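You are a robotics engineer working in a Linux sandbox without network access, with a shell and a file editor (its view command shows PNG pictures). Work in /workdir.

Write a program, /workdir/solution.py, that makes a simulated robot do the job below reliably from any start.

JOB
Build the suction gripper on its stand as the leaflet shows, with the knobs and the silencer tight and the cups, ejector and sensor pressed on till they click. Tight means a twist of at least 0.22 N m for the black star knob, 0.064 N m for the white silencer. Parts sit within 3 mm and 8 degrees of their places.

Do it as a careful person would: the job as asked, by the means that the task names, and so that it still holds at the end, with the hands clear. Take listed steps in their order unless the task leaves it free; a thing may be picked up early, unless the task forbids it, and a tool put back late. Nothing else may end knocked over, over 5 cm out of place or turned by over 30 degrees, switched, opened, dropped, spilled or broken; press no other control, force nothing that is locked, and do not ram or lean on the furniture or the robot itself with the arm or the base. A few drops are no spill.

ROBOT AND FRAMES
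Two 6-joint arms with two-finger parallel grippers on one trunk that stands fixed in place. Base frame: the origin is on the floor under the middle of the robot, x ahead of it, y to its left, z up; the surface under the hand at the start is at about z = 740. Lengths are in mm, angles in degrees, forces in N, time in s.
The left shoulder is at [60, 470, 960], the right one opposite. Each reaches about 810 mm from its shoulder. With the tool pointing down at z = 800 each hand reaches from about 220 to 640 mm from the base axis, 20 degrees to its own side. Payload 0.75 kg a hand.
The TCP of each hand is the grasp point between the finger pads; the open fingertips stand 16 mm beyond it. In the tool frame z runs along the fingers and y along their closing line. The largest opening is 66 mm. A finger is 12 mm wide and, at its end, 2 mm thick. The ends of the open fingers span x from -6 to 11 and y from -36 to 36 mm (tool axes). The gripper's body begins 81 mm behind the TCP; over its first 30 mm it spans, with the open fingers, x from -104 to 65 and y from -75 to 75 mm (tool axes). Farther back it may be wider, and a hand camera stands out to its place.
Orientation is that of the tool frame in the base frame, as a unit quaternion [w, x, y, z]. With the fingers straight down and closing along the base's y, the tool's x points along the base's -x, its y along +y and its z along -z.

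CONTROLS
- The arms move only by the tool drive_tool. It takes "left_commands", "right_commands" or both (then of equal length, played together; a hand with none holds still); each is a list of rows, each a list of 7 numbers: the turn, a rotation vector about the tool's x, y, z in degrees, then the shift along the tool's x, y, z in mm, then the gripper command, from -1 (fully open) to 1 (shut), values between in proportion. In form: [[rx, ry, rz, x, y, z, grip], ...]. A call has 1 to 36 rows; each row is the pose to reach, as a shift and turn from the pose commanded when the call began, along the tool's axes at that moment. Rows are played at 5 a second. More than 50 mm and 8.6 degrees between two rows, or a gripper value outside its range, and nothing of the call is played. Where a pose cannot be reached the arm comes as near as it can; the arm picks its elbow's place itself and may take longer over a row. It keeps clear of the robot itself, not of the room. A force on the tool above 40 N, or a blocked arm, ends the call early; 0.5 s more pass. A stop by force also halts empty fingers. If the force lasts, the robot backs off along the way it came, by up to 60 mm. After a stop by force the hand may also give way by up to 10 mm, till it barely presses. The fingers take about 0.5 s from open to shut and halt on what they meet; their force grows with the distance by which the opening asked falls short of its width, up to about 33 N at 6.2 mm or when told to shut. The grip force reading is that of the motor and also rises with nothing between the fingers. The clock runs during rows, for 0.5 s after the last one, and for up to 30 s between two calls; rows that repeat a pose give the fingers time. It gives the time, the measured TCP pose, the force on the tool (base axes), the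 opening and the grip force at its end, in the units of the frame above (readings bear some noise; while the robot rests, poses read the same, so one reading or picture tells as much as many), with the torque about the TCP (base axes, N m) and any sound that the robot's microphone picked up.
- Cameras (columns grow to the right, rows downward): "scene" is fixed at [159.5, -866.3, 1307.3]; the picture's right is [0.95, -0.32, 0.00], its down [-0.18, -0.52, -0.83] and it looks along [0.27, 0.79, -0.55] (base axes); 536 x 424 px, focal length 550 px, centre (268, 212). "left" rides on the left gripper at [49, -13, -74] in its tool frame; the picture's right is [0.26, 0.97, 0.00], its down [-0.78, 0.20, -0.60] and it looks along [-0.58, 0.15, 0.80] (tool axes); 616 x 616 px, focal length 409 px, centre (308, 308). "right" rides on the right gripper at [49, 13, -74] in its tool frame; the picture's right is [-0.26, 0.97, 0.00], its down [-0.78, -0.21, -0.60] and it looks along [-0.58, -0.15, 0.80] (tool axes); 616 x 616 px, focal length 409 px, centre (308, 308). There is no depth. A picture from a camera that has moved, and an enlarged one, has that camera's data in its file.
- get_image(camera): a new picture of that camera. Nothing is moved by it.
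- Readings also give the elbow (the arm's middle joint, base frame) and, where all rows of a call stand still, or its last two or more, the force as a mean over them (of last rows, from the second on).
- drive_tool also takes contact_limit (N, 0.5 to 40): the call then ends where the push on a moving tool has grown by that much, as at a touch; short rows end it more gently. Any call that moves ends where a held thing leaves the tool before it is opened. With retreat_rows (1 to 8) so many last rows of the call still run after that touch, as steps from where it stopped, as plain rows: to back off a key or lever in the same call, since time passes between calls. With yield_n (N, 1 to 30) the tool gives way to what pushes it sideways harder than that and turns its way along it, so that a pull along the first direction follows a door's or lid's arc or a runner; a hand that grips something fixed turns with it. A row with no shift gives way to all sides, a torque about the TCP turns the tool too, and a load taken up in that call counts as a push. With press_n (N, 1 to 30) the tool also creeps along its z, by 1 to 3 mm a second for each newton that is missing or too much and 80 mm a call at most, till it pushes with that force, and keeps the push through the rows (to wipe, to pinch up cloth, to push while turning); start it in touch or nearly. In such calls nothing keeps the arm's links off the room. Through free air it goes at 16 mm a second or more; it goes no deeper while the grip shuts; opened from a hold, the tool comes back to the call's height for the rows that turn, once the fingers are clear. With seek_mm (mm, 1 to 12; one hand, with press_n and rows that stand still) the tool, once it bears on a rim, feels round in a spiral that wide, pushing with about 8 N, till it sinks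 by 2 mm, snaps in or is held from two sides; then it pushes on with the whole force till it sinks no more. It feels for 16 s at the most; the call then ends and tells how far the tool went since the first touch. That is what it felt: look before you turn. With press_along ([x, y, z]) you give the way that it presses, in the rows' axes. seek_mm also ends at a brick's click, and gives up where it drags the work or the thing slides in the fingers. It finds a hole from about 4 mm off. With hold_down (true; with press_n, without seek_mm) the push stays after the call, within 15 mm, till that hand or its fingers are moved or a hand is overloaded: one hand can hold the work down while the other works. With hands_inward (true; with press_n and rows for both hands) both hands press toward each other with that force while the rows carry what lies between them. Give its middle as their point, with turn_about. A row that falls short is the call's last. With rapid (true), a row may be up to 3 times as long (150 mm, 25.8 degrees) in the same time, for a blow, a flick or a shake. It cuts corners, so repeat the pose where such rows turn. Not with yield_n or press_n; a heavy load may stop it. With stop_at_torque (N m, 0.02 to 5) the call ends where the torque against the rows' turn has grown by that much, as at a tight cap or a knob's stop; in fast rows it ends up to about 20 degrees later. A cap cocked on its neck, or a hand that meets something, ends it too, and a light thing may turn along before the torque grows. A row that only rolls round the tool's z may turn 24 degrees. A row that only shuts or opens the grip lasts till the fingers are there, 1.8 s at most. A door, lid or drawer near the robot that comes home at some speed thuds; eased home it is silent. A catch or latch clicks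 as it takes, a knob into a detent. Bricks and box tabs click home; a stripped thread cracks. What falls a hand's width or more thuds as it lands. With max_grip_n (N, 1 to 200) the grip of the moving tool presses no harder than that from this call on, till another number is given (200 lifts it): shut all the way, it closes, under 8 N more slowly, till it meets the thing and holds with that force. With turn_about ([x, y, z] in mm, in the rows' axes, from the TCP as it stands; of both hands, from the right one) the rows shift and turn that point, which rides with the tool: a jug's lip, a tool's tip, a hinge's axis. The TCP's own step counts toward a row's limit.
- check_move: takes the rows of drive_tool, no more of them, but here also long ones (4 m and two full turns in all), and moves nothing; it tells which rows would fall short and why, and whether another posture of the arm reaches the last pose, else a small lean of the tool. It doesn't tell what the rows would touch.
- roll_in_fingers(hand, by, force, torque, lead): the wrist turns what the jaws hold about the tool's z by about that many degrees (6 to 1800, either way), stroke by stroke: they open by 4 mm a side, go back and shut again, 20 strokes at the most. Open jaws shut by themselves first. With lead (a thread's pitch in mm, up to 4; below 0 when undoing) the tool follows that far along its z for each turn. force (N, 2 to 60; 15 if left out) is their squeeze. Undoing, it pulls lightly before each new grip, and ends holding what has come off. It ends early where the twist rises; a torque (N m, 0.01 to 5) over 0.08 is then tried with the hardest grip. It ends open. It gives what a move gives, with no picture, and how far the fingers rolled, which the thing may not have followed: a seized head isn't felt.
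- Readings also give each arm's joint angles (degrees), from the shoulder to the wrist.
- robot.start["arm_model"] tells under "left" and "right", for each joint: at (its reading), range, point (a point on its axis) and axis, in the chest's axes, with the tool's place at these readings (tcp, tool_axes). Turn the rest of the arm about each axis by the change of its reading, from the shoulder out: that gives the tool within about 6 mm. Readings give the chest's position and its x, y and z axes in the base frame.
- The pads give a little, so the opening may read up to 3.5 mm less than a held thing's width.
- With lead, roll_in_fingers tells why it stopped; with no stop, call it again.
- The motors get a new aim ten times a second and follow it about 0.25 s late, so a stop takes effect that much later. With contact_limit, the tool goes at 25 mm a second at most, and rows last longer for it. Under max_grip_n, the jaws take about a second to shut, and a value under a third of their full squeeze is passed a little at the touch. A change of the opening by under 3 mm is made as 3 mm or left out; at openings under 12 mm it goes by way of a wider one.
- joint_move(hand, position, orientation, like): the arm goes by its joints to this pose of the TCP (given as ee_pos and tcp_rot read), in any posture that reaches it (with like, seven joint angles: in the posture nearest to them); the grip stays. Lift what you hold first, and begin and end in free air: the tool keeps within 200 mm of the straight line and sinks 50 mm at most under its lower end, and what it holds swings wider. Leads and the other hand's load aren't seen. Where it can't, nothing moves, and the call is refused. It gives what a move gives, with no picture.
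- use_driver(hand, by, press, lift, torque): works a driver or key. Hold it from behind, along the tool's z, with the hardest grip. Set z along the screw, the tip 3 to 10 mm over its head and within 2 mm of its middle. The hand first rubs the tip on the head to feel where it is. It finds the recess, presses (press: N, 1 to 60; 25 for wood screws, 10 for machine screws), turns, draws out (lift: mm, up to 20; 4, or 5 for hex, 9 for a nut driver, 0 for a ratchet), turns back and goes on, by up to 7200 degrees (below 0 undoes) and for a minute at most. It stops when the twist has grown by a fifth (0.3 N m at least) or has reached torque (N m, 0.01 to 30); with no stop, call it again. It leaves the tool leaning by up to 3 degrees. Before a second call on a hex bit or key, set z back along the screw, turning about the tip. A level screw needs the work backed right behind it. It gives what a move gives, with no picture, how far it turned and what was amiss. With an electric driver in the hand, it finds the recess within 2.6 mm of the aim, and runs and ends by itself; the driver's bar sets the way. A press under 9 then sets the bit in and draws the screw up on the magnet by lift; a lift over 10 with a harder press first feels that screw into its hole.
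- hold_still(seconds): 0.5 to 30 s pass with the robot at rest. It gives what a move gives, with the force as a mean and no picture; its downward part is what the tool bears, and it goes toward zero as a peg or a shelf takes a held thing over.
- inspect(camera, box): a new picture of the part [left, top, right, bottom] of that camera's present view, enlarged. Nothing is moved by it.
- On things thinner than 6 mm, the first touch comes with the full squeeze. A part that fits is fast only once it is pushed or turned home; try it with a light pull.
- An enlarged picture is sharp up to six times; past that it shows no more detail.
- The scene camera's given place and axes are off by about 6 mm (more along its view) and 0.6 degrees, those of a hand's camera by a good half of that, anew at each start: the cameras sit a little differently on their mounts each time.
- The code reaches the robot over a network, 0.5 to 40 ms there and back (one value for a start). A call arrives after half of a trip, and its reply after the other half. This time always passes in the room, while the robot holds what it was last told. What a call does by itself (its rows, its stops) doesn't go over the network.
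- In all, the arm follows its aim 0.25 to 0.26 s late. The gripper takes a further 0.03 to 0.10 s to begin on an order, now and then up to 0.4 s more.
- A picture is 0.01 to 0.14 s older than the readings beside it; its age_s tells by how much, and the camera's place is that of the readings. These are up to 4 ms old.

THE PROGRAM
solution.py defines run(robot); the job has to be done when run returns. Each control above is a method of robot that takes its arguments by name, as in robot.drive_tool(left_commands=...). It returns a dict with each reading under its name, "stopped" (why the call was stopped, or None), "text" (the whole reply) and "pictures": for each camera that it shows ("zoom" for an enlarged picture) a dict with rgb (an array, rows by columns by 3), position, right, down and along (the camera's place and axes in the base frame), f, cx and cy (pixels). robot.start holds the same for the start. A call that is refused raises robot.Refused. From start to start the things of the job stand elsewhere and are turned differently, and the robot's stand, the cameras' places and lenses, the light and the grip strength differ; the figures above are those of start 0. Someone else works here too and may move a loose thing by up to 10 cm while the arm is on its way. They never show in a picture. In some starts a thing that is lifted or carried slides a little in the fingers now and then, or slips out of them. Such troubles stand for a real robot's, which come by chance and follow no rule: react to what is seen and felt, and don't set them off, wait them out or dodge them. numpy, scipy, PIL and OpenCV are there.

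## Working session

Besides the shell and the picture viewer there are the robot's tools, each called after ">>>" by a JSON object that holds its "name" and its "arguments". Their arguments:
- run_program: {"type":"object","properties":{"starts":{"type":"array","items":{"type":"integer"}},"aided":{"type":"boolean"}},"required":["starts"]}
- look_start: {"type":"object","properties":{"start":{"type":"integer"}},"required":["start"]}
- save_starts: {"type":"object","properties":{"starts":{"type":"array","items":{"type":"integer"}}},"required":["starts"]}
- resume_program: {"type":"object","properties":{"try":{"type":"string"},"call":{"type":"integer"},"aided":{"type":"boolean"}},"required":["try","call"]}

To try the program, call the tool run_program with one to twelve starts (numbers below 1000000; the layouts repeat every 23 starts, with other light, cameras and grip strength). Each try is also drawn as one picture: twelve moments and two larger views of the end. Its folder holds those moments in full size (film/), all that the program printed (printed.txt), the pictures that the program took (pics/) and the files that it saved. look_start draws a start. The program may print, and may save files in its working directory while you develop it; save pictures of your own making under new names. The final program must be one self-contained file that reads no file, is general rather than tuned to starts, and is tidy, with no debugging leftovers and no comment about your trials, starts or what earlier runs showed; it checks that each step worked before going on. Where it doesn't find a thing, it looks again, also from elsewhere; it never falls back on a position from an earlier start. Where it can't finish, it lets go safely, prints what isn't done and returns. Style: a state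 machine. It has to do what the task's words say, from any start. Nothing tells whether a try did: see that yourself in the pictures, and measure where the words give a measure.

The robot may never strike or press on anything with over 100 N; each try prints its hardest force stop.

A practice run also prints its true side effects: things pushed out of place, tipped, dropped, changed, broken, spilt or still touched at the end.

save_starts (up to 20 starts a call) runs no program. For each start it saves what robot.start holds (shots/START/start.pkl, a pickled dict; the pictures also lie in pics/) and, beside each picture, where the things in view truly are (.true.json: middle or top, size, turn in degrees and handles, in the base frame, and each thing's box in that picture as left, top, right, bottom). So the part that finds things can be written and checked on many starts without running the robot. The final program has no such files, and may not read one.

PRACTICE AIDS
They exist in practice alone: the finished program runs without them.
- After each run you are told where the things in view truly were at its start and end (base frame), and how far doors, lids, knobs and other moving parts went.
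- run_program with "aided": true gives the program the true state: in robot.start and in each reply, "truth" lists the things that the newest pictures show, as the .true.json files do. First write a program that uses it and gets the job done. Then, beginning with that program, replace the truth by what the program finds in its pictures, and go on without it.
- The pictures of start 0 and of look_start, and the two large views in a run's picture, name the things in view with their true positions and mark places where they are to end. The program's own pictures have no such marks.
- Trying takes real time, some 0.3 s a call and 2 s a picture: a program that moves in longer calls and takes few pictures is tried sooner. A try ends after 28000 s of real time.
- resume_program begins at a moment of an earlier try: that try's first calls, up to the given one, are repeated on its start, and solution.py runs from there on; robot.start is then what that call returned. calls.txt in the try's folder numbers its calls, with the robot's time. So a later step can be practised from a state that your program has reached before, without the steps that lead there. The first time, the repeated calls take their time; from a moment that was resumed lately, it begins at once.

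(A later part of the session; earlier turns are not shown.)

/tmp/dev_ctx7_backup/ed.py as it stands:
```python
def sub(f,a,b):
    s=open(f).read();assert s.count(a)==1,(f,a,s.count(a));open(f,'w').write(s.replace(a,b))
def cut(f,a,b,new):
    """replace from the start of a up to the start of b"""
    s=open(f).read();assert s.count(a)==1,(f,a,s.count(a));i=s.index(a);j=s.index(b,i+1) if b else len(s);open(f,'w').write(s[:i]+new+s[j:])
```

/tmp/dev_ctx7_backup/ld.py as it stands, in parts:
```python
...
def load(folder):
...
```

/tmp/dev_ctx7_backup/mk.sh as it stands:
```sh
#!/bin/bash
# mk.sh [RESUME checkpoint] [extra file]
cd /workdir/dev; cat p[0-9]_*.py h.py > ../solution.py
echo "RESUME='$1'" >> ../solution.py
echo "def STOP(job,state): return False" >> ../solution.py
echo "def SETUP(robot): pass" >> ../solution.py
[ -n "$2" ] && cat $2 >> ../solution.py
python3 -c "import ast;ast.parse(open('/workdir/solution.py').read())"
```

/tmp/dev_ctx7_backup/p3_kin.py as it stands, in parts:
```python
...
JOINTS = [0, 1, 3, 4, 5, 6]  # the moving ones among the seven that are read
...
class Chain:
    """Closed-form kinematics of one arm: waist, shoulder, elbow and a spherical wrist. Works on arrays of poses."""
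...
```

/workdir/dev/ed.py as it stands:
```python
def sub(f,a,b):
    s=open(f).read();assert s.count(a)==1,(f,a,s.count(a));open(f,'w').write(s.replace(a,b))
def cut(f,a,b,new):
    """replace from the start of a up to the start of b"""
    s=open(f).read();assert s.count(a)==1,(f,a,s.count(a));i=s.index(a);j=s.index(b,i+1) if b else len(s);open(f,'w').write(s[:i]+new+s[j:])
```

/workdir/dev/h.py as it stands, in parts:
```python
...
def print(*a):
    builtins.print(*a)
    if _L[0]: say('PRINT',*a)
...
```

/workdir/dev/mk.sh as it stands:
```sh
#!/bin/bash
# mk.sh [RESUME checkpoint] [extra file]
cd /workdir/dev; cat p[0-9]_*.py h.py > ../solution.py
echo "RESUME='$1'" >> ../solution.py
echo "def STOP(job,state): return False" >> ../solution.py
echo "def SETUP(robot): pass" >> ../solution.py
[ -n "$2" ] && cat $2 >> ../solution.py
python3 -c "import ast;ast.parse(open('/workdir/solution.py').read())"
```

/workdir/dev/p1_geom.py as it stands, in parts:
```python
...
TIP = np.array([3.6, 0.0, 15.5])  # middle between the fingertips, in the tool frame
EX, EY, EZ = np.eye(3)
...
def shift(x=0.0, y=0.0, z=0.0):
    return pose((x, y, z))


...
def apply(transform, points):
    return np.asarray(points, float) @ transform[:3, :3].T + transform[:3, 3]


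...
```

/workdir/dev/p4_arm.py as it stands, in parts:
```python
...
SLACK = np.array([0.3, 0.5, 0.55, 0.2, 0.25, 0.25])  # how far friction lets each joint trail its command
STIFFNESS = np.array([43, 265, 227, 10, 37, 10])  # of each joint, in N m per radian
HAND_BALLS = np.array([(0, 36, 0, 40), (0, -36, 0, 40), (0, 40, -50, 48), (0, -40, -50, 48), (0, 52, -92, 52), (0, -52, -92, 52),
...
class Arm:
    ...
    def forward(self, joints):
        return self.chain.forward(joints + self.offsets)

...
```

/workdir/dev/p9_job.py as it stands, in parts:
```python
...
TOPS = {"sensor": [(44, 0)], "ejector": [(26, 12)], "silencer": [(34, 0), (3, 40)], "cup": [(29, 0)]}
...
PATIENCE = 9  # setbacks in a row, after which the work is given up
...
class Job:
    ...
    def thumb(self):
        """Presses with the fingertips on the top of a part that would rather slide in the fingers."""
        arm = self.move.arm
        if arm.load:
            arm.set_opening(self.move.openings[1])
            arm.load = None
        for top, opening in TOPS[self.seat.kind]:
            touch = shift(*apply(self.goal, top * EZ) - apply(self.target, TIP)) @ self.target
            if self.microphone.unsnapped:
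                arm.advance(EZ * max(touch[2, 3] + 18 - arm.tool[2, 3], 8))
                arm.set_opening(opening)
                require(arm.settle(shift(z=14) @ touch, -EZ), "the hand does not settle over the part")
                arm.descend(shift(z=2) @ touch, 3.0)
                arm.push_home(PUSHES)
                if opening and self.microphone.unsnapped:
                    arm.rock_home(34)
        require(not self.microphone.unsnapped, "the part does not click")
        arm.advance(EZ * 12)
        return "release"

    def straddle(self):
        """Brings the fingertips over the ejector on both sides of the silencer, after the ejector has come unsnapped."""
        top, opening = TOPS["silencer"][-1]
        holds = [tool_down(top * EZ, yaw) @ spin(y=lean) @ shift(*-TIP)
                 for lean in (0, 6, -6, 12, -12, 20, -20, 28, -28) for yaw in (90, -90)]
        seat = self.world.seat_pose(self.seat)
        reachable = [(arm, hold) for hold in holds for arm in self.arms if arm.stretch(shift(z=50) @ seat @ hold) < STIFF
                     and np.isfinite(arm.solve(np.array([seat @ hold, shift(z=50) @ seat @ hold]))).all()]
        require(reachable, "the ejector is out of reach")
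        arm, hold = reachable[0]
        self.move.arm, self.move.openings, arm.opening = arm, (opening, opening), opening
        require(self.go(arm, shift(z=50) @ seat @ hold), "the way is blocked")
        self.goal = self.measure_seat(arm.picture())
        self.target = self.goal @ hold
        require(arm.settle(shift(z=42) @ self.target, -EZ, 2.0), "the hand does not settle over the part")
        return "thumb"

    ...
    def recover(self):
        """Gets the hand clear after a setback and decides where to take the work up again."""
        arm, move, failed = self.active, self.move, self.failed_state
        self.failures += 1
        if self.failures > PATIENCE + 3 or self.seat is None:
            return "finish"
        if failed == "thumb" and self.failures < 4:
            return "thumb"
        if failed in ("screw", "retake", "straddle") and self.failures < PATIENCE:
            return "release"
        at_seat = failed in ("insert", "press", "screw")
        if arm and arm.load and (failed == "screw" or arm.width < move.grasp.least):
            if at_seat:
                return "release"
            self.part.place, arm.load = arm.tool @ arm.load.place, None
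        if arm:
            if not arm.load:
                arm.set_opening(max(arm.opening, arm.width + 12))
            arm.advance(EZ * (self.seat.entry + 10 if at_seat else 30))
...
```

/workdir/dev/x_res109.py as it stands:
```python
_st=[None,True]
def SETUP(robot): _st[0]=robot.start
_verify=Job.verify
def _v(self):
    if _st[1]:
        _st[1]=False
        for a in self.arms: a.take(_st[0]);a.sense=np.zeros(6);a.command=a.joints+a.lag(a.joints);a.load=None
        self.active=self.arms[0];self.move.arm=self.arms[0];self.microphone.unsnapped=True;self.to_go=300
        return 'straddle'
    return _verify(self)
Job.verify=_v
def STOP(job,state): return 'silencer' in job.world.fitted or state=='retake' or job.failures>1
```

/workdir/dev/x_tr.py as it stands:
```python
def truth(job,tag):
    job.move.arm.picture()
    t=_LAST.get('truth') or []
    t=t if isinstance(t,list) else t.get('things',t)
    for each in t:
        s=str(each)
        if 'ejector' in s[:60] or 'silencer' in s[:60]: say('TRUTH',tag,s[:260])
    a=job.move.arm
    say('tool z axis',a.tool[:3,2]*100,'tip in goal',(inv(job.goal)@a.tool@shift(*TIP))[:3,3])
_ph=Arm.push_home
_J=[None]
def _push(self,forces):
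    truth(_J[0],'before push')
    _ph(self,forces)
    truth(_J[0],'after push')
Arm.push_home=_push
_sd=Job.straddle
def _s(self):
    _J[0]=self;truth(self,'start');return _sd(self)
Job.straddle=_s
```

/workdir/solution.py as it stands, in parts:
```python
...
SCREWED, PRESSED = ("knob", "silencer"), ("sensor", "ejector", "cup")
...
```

```bash
cd /workdir && python3 - <<'EOF'
import pickle,numpy as np
from scipy.spatial.transform import Rotation as R
np.set_printoptions(precision=1,suppress=True,linewidth=170)
for run,lo,hi in (('067_start109',845,862),('064_start109',845,852),('054_start93',1094,1110)):
  rec,_=pickle.load(open(f'/workdir/runs/{run}/rec.pkl','rb'))
  print(run)
  for n,k,r in rec:
    if lo<=n<=hi and 'clock' in r:
        w,x,y,z=r['left_tcp_rot'];m=R.from_quat([x,y,z,w]).as_matrix()
        print(n,np.array(r['left_joint angles']),np.array(r['left_ee_pos'])+m@(3.6,0,15.5),m[:,2]*100,r['left_wrist_force'])
EOF
grep -n "def beam_solids" -A14 dev/p1_geom.py
```

```text
067_start109
845 [  56.6   49.6    0.    55.7  -19.8   63.8 -121.1] [447.9   4.5 831.1] [ 36.6  -0.4 -93.1] [1.7, -1.6, 3.1]
846 [  56.6   50.2    0.    56.9  -20.1   61.9 -120.7] [447.7   4.7 819. ] [ 36.6  -0.5 -93.1] [2.1, -2.0, 2.6]
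848 [  56.4   50.3    0.    56.9  -19.4   61.8 -120.6] [447.7   5.1 816.8] [ 35.8  -0.8 -93.4] [6.7, -7.4, 12.0]
849 [  56.    50.3    0.    56.8  -17.9   62.1 -120.6] [446.3   6.  816.1] [ 33.5  -1.4 -94.2] [-0.9, 5.8, 15.3]
850 [  55.7   50.4    0.    56.4  -16.8   62.5 -120.8] [446.6   6.4 816. ] [ 32.1  -1.9 -94.7] [7.5, -3.0, 23.4]
851 [  55.2   50.3    0.    56.3  -15.1   62.5 -120.9] [445.9   6.3 816.1] [ 30.2  -3.1 -95.3] [3.3, 2.5, 28.6]
852 [  54.8   50.1    0.    56.5  -13.5   62.3 -121.1] [445.1   6.5 816.1] [ 28.3  -4.4 -95.8] [9.9, -4.7, 35.6]
853 [  54.6   49.9    0.    56.5  -13.3   62.4 -121.2] [446.3   7.6 817.4] [ 28.3  -4.3 -95.8] [-2.6, 4.0, -1.1]
855 [  53.3   49.7    0.    56.5   -9.    62.8 -121.7] [444.2   9.4 816.5] [ 22.5  -7.2 -97.2] [8.5, -4.2, 29.4]
856 [  54.4   52.9    0.    50.6  -11.8   68.6 -121.2] [444.2   7.6 815. ] [ 23.4  -0.4 -97.2] [3.8, 0.3, 27.6]
857 [  54.4   55.3    0.    45.9  -11.3   72.9 -119.9] [444.    7.8 814. ] [ 21.2   2.3 -97.7] [-3.6, 14.1, 27.5]
858 [  53.4   50.     0.    56.1   -8.8   63.3 -121.6] [442.5   8.7 815.6] [ 22.   -7.  -97.3] [13.3, -13.4, 27.6]
859 [  53.3   47.4    0.    61.2   -9.    58.6 -122.4] [441.   10.6 816.9] [ 24.  -10.  -96.5] [10.1, -12.5, 30.0]
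860 [  52.6   45.4    0.    65.    -6.9   54.4 -124. ] [440.6  11.5 818. ] [ 23.8 -15.2 -95.9] [10.0, -11.3, 28.4]
861 [  54.4   49.9    0.    56.5  -11.7   63.7 -121.2] [440.4   9.9 815.3] [ 24.8  -3.7 -96.8] [-4.8, 9.4, 27.3]
862 [  54.5   50.1    0.    56.1  -11.7   64.2 -121.2] [440.1  10.  815.8] [ 24.8  -3.3 -96.8] [-2.7, 3.8, -0.2]
064_start109
845 [  56.5   48.1    0.    54.4  -19.3   66.1 -122.5] [448.8   4.1 852.4] [ 36.5  -0.8 -93.1] [1.3, -2.3, 4.9]
846 [  56.6   48.1    0.    54.4  -19.4   65.9 -122.4] [449.3   3.7 852.3] [ 36.9  -1.  -92.9] [0.6, -2.4, 5.5]
847 [  56.5   48.2    0.    54.1  -18.3   66.5 -121.9] [446.3   3.7 851.4] [ 35.2  -1.1 -93.6] [2.3, -1.2, 12.7]
848 [  56.2   48.1    0.    54.2  -16.8   66.7 -121.9] [444.2   4.2 850.5] [ 33.1  -1.7 -94.3] [-3.7, 8.7, 20.6]
849 [  55.9   48.     0.    54.2  -15.2   67.2 -121.9] [441.4   4.5 850.1] [ 30.8  -2.2 -95.1] [-2.6, 7.9, 25.1]
850 [  55.4   47.8    0.    54.3  -13.5   67.1 -121.8] [440.4   4.6 849.3] [ 28.7  -3.7 -95.7] [3.3, 0.1, 35.0]
851 [  55.6   47.7    0.    54.2  -13.3   67.4 -121.9] [437.9   3.2 851.1] [ 28.2  -3.9 -95.8] [1.1, -1.4, 2.1]
852 [  55.5   47.6    0.    53.9  -12.9   67.5 -122. ] [438.6   2.6 853. ] [ 28.1  -4.2 -95.9] [5.9, -9.6, -0.9]
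054_start93
1094 [45.5 51.2  0.  44.9  2.  83.5 46.8] [451.5  57.6 854.9] [ -1.8  -3.  -99.9] [8.4, -8.5, 9.8]
1095 [45.5 50.9  0.  45.5  2.  83.1 46.8] [451.2  58.  854.7] [ -1.8  -3.  -99.9] [-6.1, 6.5, 12.0]
1096 [45.5 50.8  0.  45.6  1.9 82.9 46.8] [451.4  58.1 854.6] [ -1.6  -3.  -99.9] [-1.8, 2.8, 17.3]
1097 [45.5 50.8  0.  45.7  1.8 82.8 46.8] [451.8  58.3 854.1] [ -1.4  -3.  -99.9] [-0.9, 1.7, 23.4]
1098 [45.5 50.9  0.  45.6  1.7 82.9 46.8] [451.8  58.5 853.5] [ -1.6  -2.8 -99.9] [4.2, -3.9, 30.9]
1099 [45.5 50.9  0.  45.6  1.7 82.9 46.8] [451.8  58.6 853.4] [  -1.4   -2.6 -100. ] [-1.2, 0.8, 35.6]
1100 [45.5 50.9  0.  45.5  1.6 83.1 46.8] [451.7  59.  853.9] [  -1.4   -2.4 -100. ] [-2.3, 3.1, -1.2]
1101 [45.5 50.7  0.  44.3  1.6 84.6 46.8] [451.7  58.8 862.8] [  -1.4   -2.4 -100. ] [0.5, -0.5, -4.0]
1102 [45.5 50.7  0.  44.1  1.6 84.7 46.8] [451.9  58.5 863.9] [  -1.4   -2.4 -100. ] [0.5, 0.1, -4.4]
1103 [45.5 52.2  0.  47.1  1.7 80.6 47.2] [451.4  58.6 833.8] [  -1.8   -2.4 -100. ] [1.8, 1.4, 2.8]
1104 [45.5 52.8  0.  48.1  1.7 78.9 47.2] [451.4  58.2 821.9] [  -1.8   -2.4 -100. ] [2.0, -1.0, 3.1]
1105 [45.5 53.1  0.  48.4  1.9 78.6 47.2] [449.9  58.8 817.3] [ -2.6  -2.2 -99.9] [-3.5, 3.3, 7.8]
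1106 [45.5 53.1  0.  48.6  1.9 78.5 47.2] [450.   58.8 817.2] [ -2.4  -2.2 -99.9] [5.5, -5.8, 14.9]
1107 [45.5 53.1  0.  48.5  1.9 78.5 47.2] [450.   58.9 817.2] [ -2.4  -2.2 -99.9] [-6.4, 4.7, 18.0]
1108 [45.6 53.1  0.  48.5  2.  78.5 47.2] [449.8  58.4 817.2] [ -2.4  -2.4 -99.9] [6.1, -7.3, 26.4]
1109 [45.5 53.1  0.  48.5  2.2 78.5 47.2] [449.8  58.2 817.8] [ -2.7  -2.7 -99.9] [6.8, -6.2, 0.7]
1110 [45.5 52.4  0.  47.3  2.2 80.3 47.2] [450.   58.  830.3] [ -2.8  -2.6 -99.9] [0.3, -0.1, -4.8]
181:def beam_solids():
182-    solids = [box("metal", (-24, 24), (-149, 149), (BEAM - 1.5, BEAM)), box("unknown", (-24, 24), (-149, 149), (35, BEAM - 1.5))]
183-    for end in (1, -1):
184-        solids += [rod("unknown", 4.2, BEAM, BEAM + 24, (0, end * STUD_Y), 8),
185-                   box("black", (end * 11.8, end * 13.9), (FRAME_Y - 30.9, FRAME_Y + 30.9), (BEAM, BEAM + 5.5)),
186-                   box("black", (-13.9, 13.9), (FRAME_Y + end * 28.8, FRAME_Y + end * 30.9), (BEAM, BEAM + 5.5))]
187-        solids += [box("unknown", (-24, 24), end * STUD_Y + side * np.array([14.0, 18.5]), (BEAM, BEAM + 3)) for side in (1, -1)]
188-    for start in range(0, 360, 30):
189-        angles = np.radians([start, start + 15, start + 30])
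190-        wall = [(13.4, a) for a in angles] + [(10.1, a) for a in angles[::2]]
191-        solids.append(Solid("black", [(r * np.cos(a), RING_Y + r * np.sin(a), z)
192-                                      for r, a in wall for z in (BEAM, BEAM + 12)]))
193-    return solids
194-
195-
```

```bash
cd /workdir/dev && cat rp.py | head -40; cat > stf.py <<'EOF'
import pickle,glob,re,sys,numpy as np
src=''.join(open(f).read() for f in ['p1_geom.py','p2_vision.py','p3_kin.py','p4_arm.py'])
exec(src)
np.set_printoptions(precision=2,suppress=True,linewidth=170)
rows=[]
for d in sorted(glob.glob('/workdir/runs/05[1-9]*')+glob.glob('/workdir/runs/06*')):
    try: log=open(d+'/log.txt').read();rec,_=pickle.load(open(d+'/rec.pkl','rb'));start=pickle.load(open(d+'/start.pkl','rb'))
    except Exception: continue
    R={n:r for n,k,r in rec};state=None;seq=[]
    chains={s:Chain(start['arm_model'][s],np.round(start['chest position'])) for s in('left','right')}
    for l in log.split('\n'):
        if re.match('[a-z]',l): state=l.split()[0];name=l
        m=re.match(r'  (\d+) \d+s drive (.) \w+=(\d+) ',l)
        if not m: continue
        n=int(m[1]);side='left' if m[2]=='l' else 'right'
        if state=='press' and m[3]=='8' and 'stopped' not in l: seq.append((n,side));continue
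        if seq and len(seq)>=2 and seq[0][0]-1 in R and 'clock' in R[seq[0][0]-1]:
            s=seq[0][1];q=lambda n:np.array(R[n][s+'_joint angles'])[JOINTS]
            q0=q(seq[0][0]);c=chains[s]
            lev=c.forward(q0+np.eye(6))[:,2,3]-c.forward(q0)[2,3]
            b=-lev*np.degrees(1)**2/1000/STIFFNESS
            k=len(seq)-1;F=(7,13,19,26,31)
            rows.append((b*(F[k]-F[0]),q(seq[k][0])-q0,d[-12:],name))
        seq=[]
B=np.array([r[0] for r in rows]);Q=np.array([r[1] for r in rows]);print(len(rows))
for j in range(6):
    print(j+1,'rms cmd',B[:,j].std().round(2),'slope',(B[:,j]@Q[:,j]/(B[:,j]@B[:,j]+1e-9)).round(2),'corr',np.corrcoef(B[:,j],Q[:,j])[0,1].round(2))
for i in np.argsort(-abs(B[:,3]))[:14]: print(B[i],Q[i],rows[i][2:])
EOF
python3 stf.py
```

```text
"""offline replay of a recorded run"""
from dv import *
exec(compile(open(os.path.dirname(os.path.abspath(__file__))+'/h.py').read(),'h.py','exec'))
np.set_printoptions(precision=2,suppress=True,linewidth=170)
def folder(run): return run if '/' in run else sorted(glob.glob(f'/workdir/runs/{run}*'))[0]
class Replay:
    class Refused(Exception): pass
    def __init__(s,run):
        s.dir=folder(run);s.start=pickle.load(open(s.dir+'/start.pkl','rb'));s.rec={n:(k,r) for n,k,r in pickle.load(open(s.dir+'/rec.pkl','rb'))[0]};s.n=0
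        fs=sorted((f for f in glob.glob(s.dir+'/pics/*.png') if not f.split('/')[-1].startswith('000')),key=lambda f:int(f.split('/')[-1].split('_')[0]))
        have=[(n,c) for n,(_,r) in s.rec.items() for c in r.get('pictures',{})];s.files=dict(zip(have,fs[len(fs)-len(have):]))
    def reply(s,n):
        r=dict(s.rec[n][1]);r['pictures']={c:dict(p,rgb=np.array(Image.open(s.files[n,c]).convert('RGB'))) for c,p in r.get('pictures',{}).items()};return r
    def __getattr__(s,k):
        def call(**kw):
            s.n+=1;assert s.rec[s.n][0]==k,(s.n,k,s.rec[s.n][0]);return s.reply(s.n)
        return call
    def job(s,n,state='*'):
        """the job at the last checkpoint at or before call n"""
        fs=glob.glob(s.dir+f'/ck_*_{state}.pkl');f=max((f for f in fs if int(f.split('ck_')[1].split('_')[0])<=n),key=lambda f:(int(f.split('ck_')[1].split('_')[0]),os.path.getmtime(f)))
        job,s.state=_load(f,s);s.n=_N[0];return job
    def view(s,job,n):
        side=list(s.rec[n][1]['pictures'])[0];arm=job.arms[side=='right']
        m=max(k for k in s.rec if k<n and 'clock' in s.rec[k][1]);arm.take(s.rec[m][1]);v=HandView(arm,s.reply(n)['pictures'][side]);v.truth=s.rec[n][1].get('truth');return v
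sys.modules['__main__'].Refused=Replay.Refused
100
1 rms cmd 0.0 slope 0.0 corr nan
2 rms cmd 0.37 slope 0.07 corr 0.13
3 rms cmd 0.23 slope 0.12 corr -0.23
4 rms cmd 0.56 slope 0.5 corr 0.76
5 rms cmd 0.35 slope 0.16 corr 0.46
6 rms cmd 0.0 slope 29.2 corr 0.12
[-0.    1.47  0.93 -2.65  0.44  0.  ] [ 0.5  0.   0.1 -1.7 -0.2  0.1] ('/054_start95', 'press ejector @471')
[-0.    1.31  0.86  2.46  0.48 -0.  ] [-0.3  0.   0.1  1.  -0.1 -0.8] ('057_start100', 'press ejector @538')
[-0.    1.38  0.95 -2.03  0.92  0.  ] [ 0.5  0.1  0.1 -2.   0.   0.1] ('/054_start91', 'press sensor @414')
[-0.    1.56  0.96 -1.15  0.43 -0.  ] [ 0.3 -0.1  0.4 -1.  -0.3  0.1] ('/051_start40', 'press ejector @505')
[-0.    1.56  0.95 -1.13  0.41  0.  ] [ 0.4  0.1  0.  -1.2  0.   0.3] ('063_start109', 'press ejector @584')
[-0.    1.61  1.03 -1.12  0.86  0.  ] [ 0.2  0.1  0.  -0.7  0.2  0. ] ('/054_start93', 'press sensor @521')
[-0.    1.49  0.9  -1.03  0.11  0.  ] [ 0.2  0.2 -0.3 -0.5  0.2  0. ] ('/051_start64', 'press ejector @457')
[-0.    1.47  0.9  -1.02  0.17  0.  ] [ 0.1 -0.1  0.3 -0.6 -0.2  0. ] ('/054_start93', 'press ejector @573')
[-0.    1.43  0.91 -0.83  0.13  0.  ] [ 0.   0.1  0.1 -0.1 -0.3  0. ] ('/051_start49', 'press first left cup @825')
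[-0.    1.37  0.87 -0.82  0.19  0.  ] [ 0.   0.2 -0.2  0.   0.4  0. ] ('/054_start94', 'press sensor @442')
[-0.    1.45  0.91  0.82  0.17 -0.  ] [-0.1 -0.1  0.3  0.  -0.3  0. ] ('/054_start91', 'press first left cup @1009')
[-0.    1.55  1.03 -0.72  0.9   0.  ] [ 0.1  0.1  0.1 -0.3 -0.1  0.1] ('/054_start93', 'press first right cup @1487')
[-0.    1.27  0.84 -0.69  0.04  0.  ] [ 0.   0.   0.2 -0.1  0.   0. ] ('/051_start61', 'press first left cup @811')
[-0.    1.44  0.91 -0.68  0.16  0.  ] [ 0.1  0.1 -0.1 -0.2  0.1  0. ] ('/051_start64', 'press first left cup @881')
numpy/lib/_function_base_impl.py:3065: RuntimeWarning: invalid value encountered in divide
  c /= stddev[:, None]
numpy/lib/_function_base_impl.py:3066: RuntimeWarning: invalid value encountered in divide
  c /= stddev[None, :]
```

```bash
cd /workdir/dev && cp p4_arm.py p4_arm.rock && cp p9_job.py p9_job.rock && cp p4_arm.v3 p4_arm.py && cp p9_job.v3 p9_job.py && sed -i 's/STIFFNESS = np.array(\[43, 265, 227, 10, 37, 10\])/STIFFNESS = np.array([43, 265, 227, 30, 37, 10])/' p4_arm.py && grep -n STIFFNESS p*.py; cat x_res109.py x_tr.py > x_e.py; echo 'def STOP(job,state): return state in ("release","retake") or job.failures>0' >> x_e.py; ./mk.sh /workdir/runs/063_start109/ck_837_verify.pkl x_e.py
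```

```text
p4_arm.py:10:STIFFNESS = np.array([43, 265, 227, 30, 37, 10])  # of each joint, in N m per radian
p4_arm.py:184:        return -force * levers * np.degrees(1) ** 2 / 1000 / STIFFNESS
```

>>> {"name": "resume_program", "arguments": {"try": "062_start109", "call": 628, "aided": true}}

```text
start 109: the program ran to its end; ended at 1262 s after 31 calls; force stops 0; side effects: sg ejector is still touched; picture: runs/068_start109/film.png
truly, at the start (base frame, mm): green spring middle [587.0, -103.0, 751.0], turned 141.0 degrees; red cross arm middle [412.0, 228.0, 769.0], turned -99.0 degrees; red cross arm middle [654.0, -219.0, 769.0], turned -15.0 degrees; green spring middle [573.0, 132.0, 751.0], turned 23.0 degrees; green spring middle [501.0, -354.0, 751.0], turned 59.0 degrees; brass collar middle [629.0, 75.0, 746.0], turned -79.0 degrees; brass collar middle [413.0, 169.0, 746.0], turned -31.0 degrees; brass collar middle [312.0, -120.0, 746.0], turned 26.0 degrees; green spring middle [284.0, -437.0, 751.0], turned -102.0 degrees; brass collar middle [535.0, -377.0, 746.0], turned -94.0 degrees; blue suction cup middle [371.0, 331.0, 754.0], turned 67.0 degrees; blue suction cup middle [726.0, 295.0, 754.0], turned 139.0 degrees; black star knob middle [577.0, 242.0, 753.0], turned -104.0 degrees; blue suction cup middle [407.0, -385.0, 754.0], turned -39.0 degrees; blue suction cup middle [330.0, -403.0, 754.0], turned 49.0 degrees; grey vacuum ejector middle [567.0, 395.0, 751.0], turned -36.0 degrees
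truly, at the end (base frame, mm): green spring middle [587.0, -103.0, 751.0], turned 141.0 degrees; red cross arm middle [449.0, 91.0, 819.0], turned -90.0 degrees; red cross arm middle [449.0, -130.0, 819.0], turned 90.0 degrees; green spring middle [501.0, -354.0, 751.0], turned 59.0 degrees; brass collar middle [293.0, 458.0, 746.0], turned 131.0 degrees; brass collar middle [312.0, -120.0, 746.0], turned 26.0 degrees; green spring middle [284.0, -437.0, 751.0], turned -102.0 degrees; brass collar middle [535.0, -377.0, 746.0], turned -94.0 degrees; blue suction cup middle [371.0, 331.0, 754.0], turned 67.0 degrees; blue suction cup middle [726.0, 295.0, 754.0], turned 139.0 degrees; black star knob middle [449.0, 91.0, 815.0], turned -156.0 degrees; blue suction cup middle [407.0, -385.0, 754.0], turned -39.0 degrees; blue suction cup middle [330.0, -403.0, 754.0], turned 49.0 degrees; grey vacuum ejector middle [449.0, 9.0, 809.0], turned -90.0 degrees; black star knob middle [449.0, -129.0, 815.0], turned 22.0 degrees; white silencer middle [448.0, 10.0, 835.0], turned -81.0 degrees
silencer, thumb: the part does not click
thumb 868 6 cpu 1 MB 131
```

```bash
cd /workdir && tail -n +19 runs/068_start109/log.txt | cut -c1-230; cat > dev/jn.py <<'EOF'
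import pickle,sys,glob,numpy as np
from scipy.spatial.transform import Rotation as R
np.set_printoptions(precision=1,suppress=True,linewidth=170)
rec,_=pickle.load(open(glob.glob(f'/workdir/runs/{sys.argv[1]}*')[0]+'/rec.pkl','rb'))
for n,k,r in rec:
    if int(sys.argv[2])<=n<=int(sys.argv[3]) and 'clock' in r:
        w,x,y,z=r['left_tcp_rot'];m=R.from_quat([x,y,z,w]).as_matrix()
        print(n,np.array(r['left_joint angles']),np.array(r['left_ee_pos'])+m@(3.6,0,15.5),m[:,2]*100,r['left_wrist_force'])
EOF
python3 dev/jn.py 068 846 870
```

```text
  846 1229s drive l left_co=8 p[439.5, 5.2, 874.9] F[0.98, -0.84, 2.87] M[0.06, 0.02, 0.05] w0.0 g25.9  
  847 1230s drive l left_co=6 p[439.6, 4.3, 865.6] F[1.49, -1.56, 4.46] M[0.06, 0.12, 0.0] w0.0 g26.0  
  848 1232s drive l left_co=3 p[440.0, 4.0, 865.5] F[0.0, -0.03, 5.89] M[0.06, 0.13, -0.05] w0.0 g26.2  
  849 pic l
      TRUTH before push {'name': 'grey vacuum ejector', 'centre': [449.0, 8.0, 809.0], 'size': [56.0, 22.0, 35.0], 'yaw': -90.0, 'tilt': 0, 'foot_top_z': [791.0, 826.0]}
      TRUTH before push {'name': 'white silencer', 'centre': [449.0, 8.0, 835.0], 'size': [18.0, 18.0, 34.0], 'yaw': -81.0, 'tilt': 0, 'foot_top_z': [818.0, 852.0]}
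      tool z axis [ 34.6   0.6 -93.8] tip in goal [-1.  -0.9 38.4]
  850 1234s drive l left_co=8 p[440.0, 4.7, 865.2] F[-4.83, 7.72, 11.3] M[-0.06, -0.15, -0.11] w0.0 g25.5  
  851 1236s drive l left_co=8 p[438.7, 5.4, 864.2] F[-1.09, 1.77, 17.59] M[0.06, 0.01, -0.04] w0.0 g25.6  
  852 1238s drive l left_co=8 p[438.5, 4.8, 863.9] F[-1.4, 3.1, 22.83] M[-0.12, -0.18, -0.06] w0.0 g26.2  
  853 1240s drive l left_co=8 p[438.5, 4.9, 863.7] F[3.66, -4.4, 29.98] M[-0.1, -0.25, -0.01] w0.0 g25.8  
  854 1242s drive l left_co=8 p[435.7, 4.8, 863.6] F[-2.71, 3.94, 35.66] M[-0.16, -0.21, 0.02] w0.0 g25.7  
  855 1243s drive l left_co=3 p[437.0, 3.7, 866.1] F[5.2, -6.1, 0.7] M[-0.09, -0.05, 0.04] w0.0 g25.9  
  856 pic l
      TRUTH after push {'name': 'grey vacuum ejector', 'centre': [448.0, 8.0, 810.0], 'size': [56.0, 22.0, 35.0], 'yaw': -89.0, 'tilt': 3, 'foot_top_z': [791.0, 828.0]}
      TRUTH after push {'name': 'white silencer', 'centre': [447.0, 8.0, 836.0], 'size': [18.0, 18.0, 34.0], 'yaw': -80.0, 'tilt': 3, 'foot_top_z': [819.0, 854.0]}
      tool z axis [ 33.8   0.1 -94.1] tip in goal [-1.4  2.2 39. ]
  857 1245s drive l left_co=4 p[436.7, 2.3, 877.3] F[3.36, -4.53, -3.87] M[0.04, 0.06, 0.1] w0.0 g25.8  
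  858 1246s drive l left_co=2 p[435.7, 2.4, 877.3] F[4.74, -7.61, -2.56] M[-0.09, -0.05, 0.04] w40.0 g0.0  
  859 1248s drive l left_co=8 p[438.9, 4.7, 845.0] F[0.67, -0.7, 2.68] M[0.09, 0.0, 0.09] w40.0 g0.1  
  860 1250s drive l left_co=7 p[438.9, 4.0, 832.5] F[1.96, -2.21, 3.24] M[0.11, 0.1, -0.03] w40.0 g0.0  
  861 pic l
      TRUTH before push {'name': 'grey vacuum ejector', 'centre': [449.0, 9.0, 809.0], 'size': [56.0, 22.0, 35.0], 'yaw': -91.0, 'tilt': 0, 'foot_top_z': [791.0, 826.0]}
      TRUTH before push {'name': 'white silencer', 'centre': [449.0, 9.0, 835.0], 'size': [18.0, 18.0, 34.0], 'yaw': -82.0, 'tilt': 0, 'foot_top_z': [818.0, 852.0]}
      tool z axis [ 34.5   0.3 -93.9] tip in goal [-1.2 -0.1  5.4]
  862 1252s drive l left_co=8 p[438.3, 5.1, 830.3] F[1.3, -1.0, 9.18] M[0.19, -0.09, -0.06] w40.0 g0.7  
  863 1254s drive l left_co=8 p[438.0, 5.1, 829.9] F[-1.07, 2.25, 14.04] M[-0.1, -0.09, -0.12] w40.0 g0.2  
  864 1256s drive l left_co=8 p[436.4, 5.3, 829.1] F[-0.34, 1.19, 19.32] M[-0.11, -0.07, -0.07] w40.0 g0.3  
  865 1258s drive l left_co=8 p[435.9, 5.5, 829.1] F[-2.74, 6.3, 23.72] M[-0.13, -0.32, -0.12] w40.0 g0.1  
  866 1260s drive l left_co=8 p[436.2, 5.7, 829.0] F[-1.01, 3.25, 29.58] M[-0.02, -0.35, -0.06] w40.0 g0.6  
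  867 1262s drive l left_co=3 p[437.3, 5.4, 830.8] F[-1.4, 2.1, -0.1] M[-0.08, -0.14, -0.01] w40.0 g0.0  
  868 pic l
      TRUTH after push {'name': 'grey vacuum ejector', 'centre': [449.0, 9.0, 809.0], 'size': [56.0, 22.0, 35.0], 'yaw': -90.0, 'tilt': 1, 'foot_top_z': [791.0, 827.0]}
      TRUTH after push {'name': 'white silencer', 'centre': [448.0, 10.0, 835.0], 'size': [18.0, 18.0, 34.0], 'yaw': -81.0, 'tilt': 1, 'foot_top_z': [818.0, 853.0]}
      tool z axis [ 33.1   0.3 -94.3] tip in goal [0.2 1.8 3.7]
      PRINT silencer, thumb: the part does not click
recover silencer @868
      PRINT thumb 868 6 cpu 1 MB 131
846 [  56.6   48.     0.    52.7  -19.2   68.5 -122.5] [448.5   5.  861.8] [ 36.2   0.4 -93.2] [2.5, -3.8, 3.3]
847 [  56.6   48.4    0.    53.7  -19.3   66.8 -122.5] [448.6   4.  852.5] [ 36.4  -0.2 -93.1] [0.3, -2.2, 5.0]
848 [  56.6   48.4    0.    53.7  -19.4   66.6 -122.4] [449.    3.6 852.4] [ 36.8  -0.4 -93. ] [-0.1, 0.1, 6.5]
850 [  56.7   48.4    0.    54.   -19.7   66.5 -122.1] [449.1   4.4 852.1] [ 37.   -0.  -92.9] [-4.3, 7.6, 11.7]
851 [  56.7   48.3    0.    54.2  -19.4   66.6 -121.9] [447.7   5.1 851.1] [ 36.4   0.1 -93.1] [-1.5, 2.7, 18.2]
852 [  56.6   48.3    0.    54.3  -19.2   66.4 -121.8] [447.5   4.5 850.8] [ 36.2  -0.4 -93.2] [-1.2, 4.1, 22.9]
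853 [  56.5   48.3    0.    54.3  -18.9   66.4 -121.8] [447.4   4.5 850.5] [ 36.   -0.6 -93.3] [3.6, -4.1, 30.6]
854 [  56.7   48.2    0.    54.2  -18.6   67.  -121.9] [444.5   4.6 850.3] [ 35.1   0.1 -93.6] [-3.1, 3.9, 34.9]
855 [  56.7   48.     0.    54.3  -18.8   66.5 -122. ] [445.9   3.3 852.9] [ 36.   -0.8 -93.3] [5.2, -6.1, 0.7]
857 [  56.7   47.5    0.    53.   -18.4   68.1 -122.5] [445.6   1.8 864.1] [ 35.6  -1.2 -93.5] [8.8, -13.7, -1.8]
858 [  56.7   47.5    0.    53.   -18.1   68.3 -122.5] [444.5   2.  864.1] [ 35.2  -1.1 -93.6] [3.0, -5.2, -2.5]
859 [  56.7   49.5    0.    55.8  -19.9   63.7 -121.2] [447.9   4.4 831.9] [ 36.8  -0.2 -93. ] [-0.3, 0.1, 2.4]
860 [  56.7   50.4    0.    56.5  -20.    62.  -121.1] [447.9   3.6 819.4] [ 36.6  -0.7 -93.1] [1.8, -2.3, 3.1]
862 [  56.7   50.4    0.    57.   -20.3   61.8 -120.6] [447.3   4.7 817.2] [ 36.8  -0.5 -93. ] [2.2, -2.8, 9.5]
863 [  56.7   50.4    0.    56.9  -20.1   61.9 -120.6] [447.    4.7 816.8] [ 36.6  -0.3 -93.1] [-0.3, 1.0, 14.9]
864 [  56.7   50.4    0.    57.   -19.8   62.  -120.6] [445.3   5.  815.9] [ 35.8  -0.2 -93.4] [-1.3, 4.2, 19.7]
865 [  56.7   50.4    0.    57.   -19.4   62.2 -120.7] [444.7   5.2 815.9] [ 35.2  -0.1 -93.6] [-3.8, 7.5, 24.0]
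866 [  56.6   50.4    0.    56.9  -19.3   62.1 -120.8] [445.    5.3 815.7] [ 35.1  -0.3 -93.7] [-1.7, 4.4, 29.0]
867 [  56.5   50.3    0.    56.7  -19.2   62.2 -121.1] [446.1   5.  817.6] [ 35.2  -0.7 -93.6] [-1.4, 2.1, -0.1]
```

```bash
cd /workdir/dev && python3 - <<'EOF'
from ed import *
sub('p9_job.py','''        for top, opening in TOPS[self.seat.kind]:
            touch = shift(*apply(self.goal, top * EZ) - apply(self.target, TIP)) @ self.target
''','''        corner = TIP - EX * np.clip(35 * self.target[2, 0], -5, 5)  # leaning fingertips bear with their lower corner
        for top, opening in TOPS[self.seat.kind]:
            touch = shift(*apply(self.goal, top * EZ) - apply(self.target, corner)) @ self.target
''')
EOF
./mk.sh /workdir/runs/063_start109/ck_837_verify.pkl x_e.py
```

```text
(no output)
```

>>> {"name": "resume_program", "arguments": {"try": "062_start109", "call": 628, "aided": true}}

```text
start 109: the program ran to its end; ended at 1258 s after 30 calls; force stops 0; side effects: none; picture: runs/069_start109/film.png
truly, at the start (base frame, mm): green spring middle [587.0, -103.0, 751.0], turned 141.0 degrees; red cross arm middle [412.0, 228.0, 769.0], turned -99.0 degrees; red cross arm middle [654.0, -219.0, 769.0], turned -15.0 degrees; green spring middle [573.0, 132.0, 751.0], turned 23.0 degrees; green spring middle [501.0, -354.0, 751.0], turned 59.0 degrees; brass collar middle [629.0, 75.0, 746.0], turned -79.0 degrees; brass collar middle [413.0, 169.0, 746.0], turned -31.0 degrees; brass collar middle [312.0, -120.0, 746.0], turned 26.0 degrees; green spring middle [284.0, -437.0, 751.0], turned -102.0 degrees; brass collar middle [535.0, -377.0, 746.0], turned -94.0 degrees; blue suction cup middle [371.0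, 331.0, 754.0], turned 67.0 degrees; blue suction cup middle [726.0, 295.0, 754.0], turned 139.0 degrees; black star knob middle [577.0, 242.0, 753.0], turned -104.0 degrees; blue suction cup middle [407.0, -385.0, 754.0], turned -39.0 degrees; blue suction cup middle [330.0, -403.0, 754.0], turned 49.0 degrees; grey vacuum ejector middle [567.0, 395.0, 751.0], turned -36.0 degrees
truly, at the end (base frame, mm): green spring middle [587.0, -103.0, 751.0], turned 141.0 degrees; red cross arm middle [449.0, 91.0, 819.0], turned -90.0 degrees; red cross arm middle [449.0, -130.0, 819.0], turned 90.0 degrees; green spring middle [501.0, -354.0, 751.0], turned 59.0 degrees; brass collar middle [293.0, 458.0, 746.0], turned 131.0 degrees; brass collar middle [312.0, -120.0, 746.0], turned 26.0 degrees; green spring middle [284.0, -437.0, 751.0], turned -102.0 degrees; brass collar middle [535.0, -377.0, 746.0], turned -94.0 degrees; blue suction cup middle [371.0, 331.0, 754.0], turned 67.0 degrees; blue suction cup middle [726.0, 295.0, 754.0], turned 139.0 degrees; black star knob middle [449.0, 91.0, 815.0], turned -156.0 degrees; blue suction cup middle [407.0, -385.0, 754.0], turned -39.0 degrees; blue suction cup middle [330.0, -403.0, 754.0], turned 49.0 degrees; grey vacuum ejector middle [449.0, 9.0, 808.0], turned -90.0 degrees; black star knob middle [449.0, -129.0, 815.0], turned 22.0 degrees; white silencer middle [449.0, 9.0, 834.0], turned -81.0 degrees
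release 867 6 cpu 1 MB 130
```

```bash
cd /workdir && tail -n +19 runs/069_start109/log.txt | cut -c1-200
```

```text
  846 1228s drive l left_co=6 p[444.0, 4.5, 866.4] F[1.8, -2.19, 3.68] M[0.04, 0.12, -0.03] w0.0 g25.9  
  847 1229s drive l left_co=3 p[444.2, 4.4, 865.7] F[1.63, -1.75, 4.29] M[0.05, 0.12, -0.01] w0.0 g26.0  
  848 pic l
      TRUTH before push {'name': 'grey vacuum ejector', 'centre': [449.0, 9.0, 809.0], 'size': [56.0, 22.0, 35.0], 'yaw': -90.0, 'tilt': 0, 'foot_top_z': [791.0, 826.0]}
      TRUTH before push {'name': 'white silencer', 'centre': [449.0, 9.0, 835.0], 'size': [18.0, 18.0, 34.0], 'yaw': -81.0, 'tilt': 0, 'foot_top_z': [818.0, 852.0]}
      tool z axis [ 34.6   0.3 -93.8] tip in goal [-0.7 -5.1 38.6]
  849 1231s drive l left_co=8 p[444.2, 4.8, 865.2] F[4.48, -5.46, 11.67] M[0.07, 0.11, -0.01] w0.0 g25.7  
  850 1234s drive l left_co=8 p[443.6, 5.4, 864.7] F[-1.41, 2.99, 15.84] M[0.0, -0.13, -0.05] w0.0 g26.0  
  851 1236s drive l left_co=8 p[444.1, 5.6, 863.9] F[8.74, -11.02, 21.72] M[0.08, 0.0, -0.03] w0.0 g25.9  
  852 1238s drive l left_co=8 p[443.1, 5.4, 863.9] F[0.85, 1.07, 26.29] M[-0.27, -0.33, -0.02] w0.0 g25.7  
  853 1240s drive l left_co=8 p[443.2, 5.5, 863.8] F[2.41, -1.35, 31.02] M[-0.29, -0.35, -0.02] w0.0 g26.4  
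  854 1241s drive l left_co=3 p[443.0, 5.0, 864.5] F[-0.8, 0.6, 0.1] M[-0.02, 0.01, 0.0] w0.0 g26.3  
  855 pic l
      TRUTH after push {'name': 'grey vacuum ejector', 'centre': [448.0, 9.0, 808.0], 'size': [56.0, 22.0, 35.0], 'yaw': -90.0, 'tilt': 1, 'foot_top_z': [790.0, 825.0]}
      TRUTH after push {'name': 'white silencer', 'centre': [448.0, 9.0, 834.0], 'size': [18.0, 18.0, 34.0], 'yaw': -81.0, 'tilt': 1, 'foot_top_z': [817.0, 851.0]}
      tool z axis [ 33.4   0.3 -94.2] tip in goal [-0.1 -3.7 37.4]
  856 1242s drive l left_co=4 p[443.3, 4.9, 873.3] F[-0.46, 0.56, -4.65] M[-0.1, -0.08, 0.0] w0.0 g25.7  
  857 1243s drive l left_co=2 p[443.8, 2.4, 878.0] F[4.04, -5.86, -3.14] M[-0.01, 0.08, -0.08] w40.0 g0.1  
  858 1245s drive l left_co=8 p[444.0, 5.5, 846.4] F[0.03, 1.25, 3.06] M[0.02, 0.1, -0.04] w40.0 g0.0  
  859 1247s drive l left_co=7 p[445.1, 5.8, 834.4] F[1.81, -2.17, 3.07] M[0.1, 0.1, -0.01] w40.0 g0.1  
  860 pic l
      TRUTH before push {'name': 'grey vacuum ejector', 'centre': [449.0, 9.0, 807.0], 'size': [56.0, 22.0, 35.0], 'yaw': -90.0, 'tilt': 0, 'foot_top_z': [790.0, 825.0]}
      TRUTH before push {'name': 'white silencer', 'centre': [449.0, 9.0, 834.0], 'size': [18.0, 18.0, 34.0], 'yaw': -81.0, 'tilt': 0, 'foot_top_z': [817.0, 851.0]}
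      tool z axis [ 35.1   1.3 -93.6] tip in goal [ 0.8 -6.3  7.4]
  861 1250s drive l left_co=8 p[443.2, 6.7, 829.2] F[0.39, 0.78, 6.46] M[0.0, -0.06, 0.0] w40.0 g0.4  
  862 1252s drive l left_co=8 p[443.3, 6.8, 829.0] F[0.63, 1.06, 12.5] M[-0.27, -0.18, 0.0] w40.0 g0.0  
  863 1254s drive l left_co=8 p[443.4, 7.0, 828.9] F[-1.37, 4.45, 17.23] M[-0.25, -0.26, -0.09] w40.0 g0.1  
  864 1256s drive l left_co=8 p[443.6, 7.1, 828.7] F[9.54, -11.01, 24.84] M[0.13, -0.02, -0.03] w40.0 g0.8  heard: snap
  865 1257s drive l left_co=3 p[443.4, 6.3, 829.4] F[5.4, -9.5, 0.8] M[0.1, 0.03, 0.02] w40.0 g0.4  
  866 pic l
      TRUTH after push {'name': 'grey vacuum ejector', 'centre': [449.0, 9.0, 808.0], 'size': [56.0, 22.0, 35.0], 'yaw': -90.0, 'tilt': 0, 'foot_top_z': [790.0, 825.0]}
      TRUTH after push {'name': 'white silencer', 'centre': [449.0, 9.0, 834.0], 'size': [18.0, 18.0, 34.0], 'yaw': -81.0, 'tilt': 0, 'foot_top_z': [817.0, 851.0]}
      tool z axis [ 33.5   1.4 -94.2] tip in goal [ 1.2 -4.3  2.3]
  867 1258s drive l left_co=5 p[442.7, 7.1, 841.5] F[-0.65, 0.78, -5.27] M[-0.07, -0.08, 0.01] w40.0 g0.1  
      PRINT release 867 6 cpu 1 MB 130
```

```bash
cd /workdir/dev && python3 - <<'EOF'
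from ed import *
sub('p9_job.py','''        arm, hold = reachable[0]
''','''        arm, hold = reachable[self.failures % len(reachable)]
''')
sub('p9_job.py','''        if failed == "thumb" and self.failures < 4:
            return "thumb"
        if failed in ("screw", "retake", "straddle") and self.failures < PATIENCE:
            return "release"
''','''        if failed == "thumb" and self.part.kind in PRESSED and self.failures < 4:
            return "thumb"
        if failed in ("screw", "retake", "straddle", "thumb") and self.part.kind in SCREWED and self.failures < PATIENCE:
            return "release"
''')
EOF
diff p9_job.v3 p9_job.py; python3 fin.py && cp ../solution.py final_v4.py && diff final_v3.py final_v4.py | grep -c '^>' ; cd ..; python3 -m pyflakes solution.py 2>&1 | head; grep -n -i "truth\|open(\|debug\|trial\|start [0-9]\|say(\|note(" solution.py | head; awk '{ if (length($0)>m) m=length($0) } END {print m}' solution.py; sed -n 1,22p solution.py
```

```text
386a387
>         corner = TIP - EX * np.clip(35 * self.target[2, 0], -5, 5)  # leaning fingertips bear with their lower corner
388c389
<             touch = shift(*apply(self.goal, top * EZ) - apply(self.target, TIP)) @ self.target
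---
>             touch = shift(*apply(self.goal, top * EZ) - apply(self.target, corner)) @ self.target
408c409
<         arm, hold = reachable[0]
---
>         arm, hold = reachable[self.failures % len(reachable)]
550c551
<         if failed == "thumb" and self.failures < 4:
---
>         if failed == "thumb" and self.part.kind in PRESSED and self.failures < 4:
552c553
<         if failed in ("screw", "retake", "straddle") and self.failures < PATIENCE:
---
>         if failed in ("screw", "retake", "straddle", "thumb") and self.part.kind in SCREWED and self.failures < PATIENCE:
2140 lines
once: []
attrs never read: set()
unused in find_leaflet {'row'}
6
python3.13: No module named pyflakes
130
"""Builds the suction gripper on its stand, in the order of the leaflet.

The hand cameras fit solid models of the stand, the parts and the fingers to the edges in their pictures.
These fits calibrate the arms and guide every grasp and every insertion. A state machine takes each part
from the table to its seat, checks the outcome and repeats the steps that failed.
Lengths are in mm, angles in degrees, forces in N.
"""
import copy
import itertools
import re

import cv2
import numpy as np
from scipy.optimize import least_squares, linear_sum_assignment
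from scipy.spatial import ConvexHull
from scipy.spatial.transform import Rotation

TABLE = 740.0
TIP = np.array([3.6, 0.0, 15.5])  # middle between the fingertips, in the tool frame
EX, EY, EZ = np.eye(3)
norm, inv = np.linalg.norm, np.linalg.inv
```

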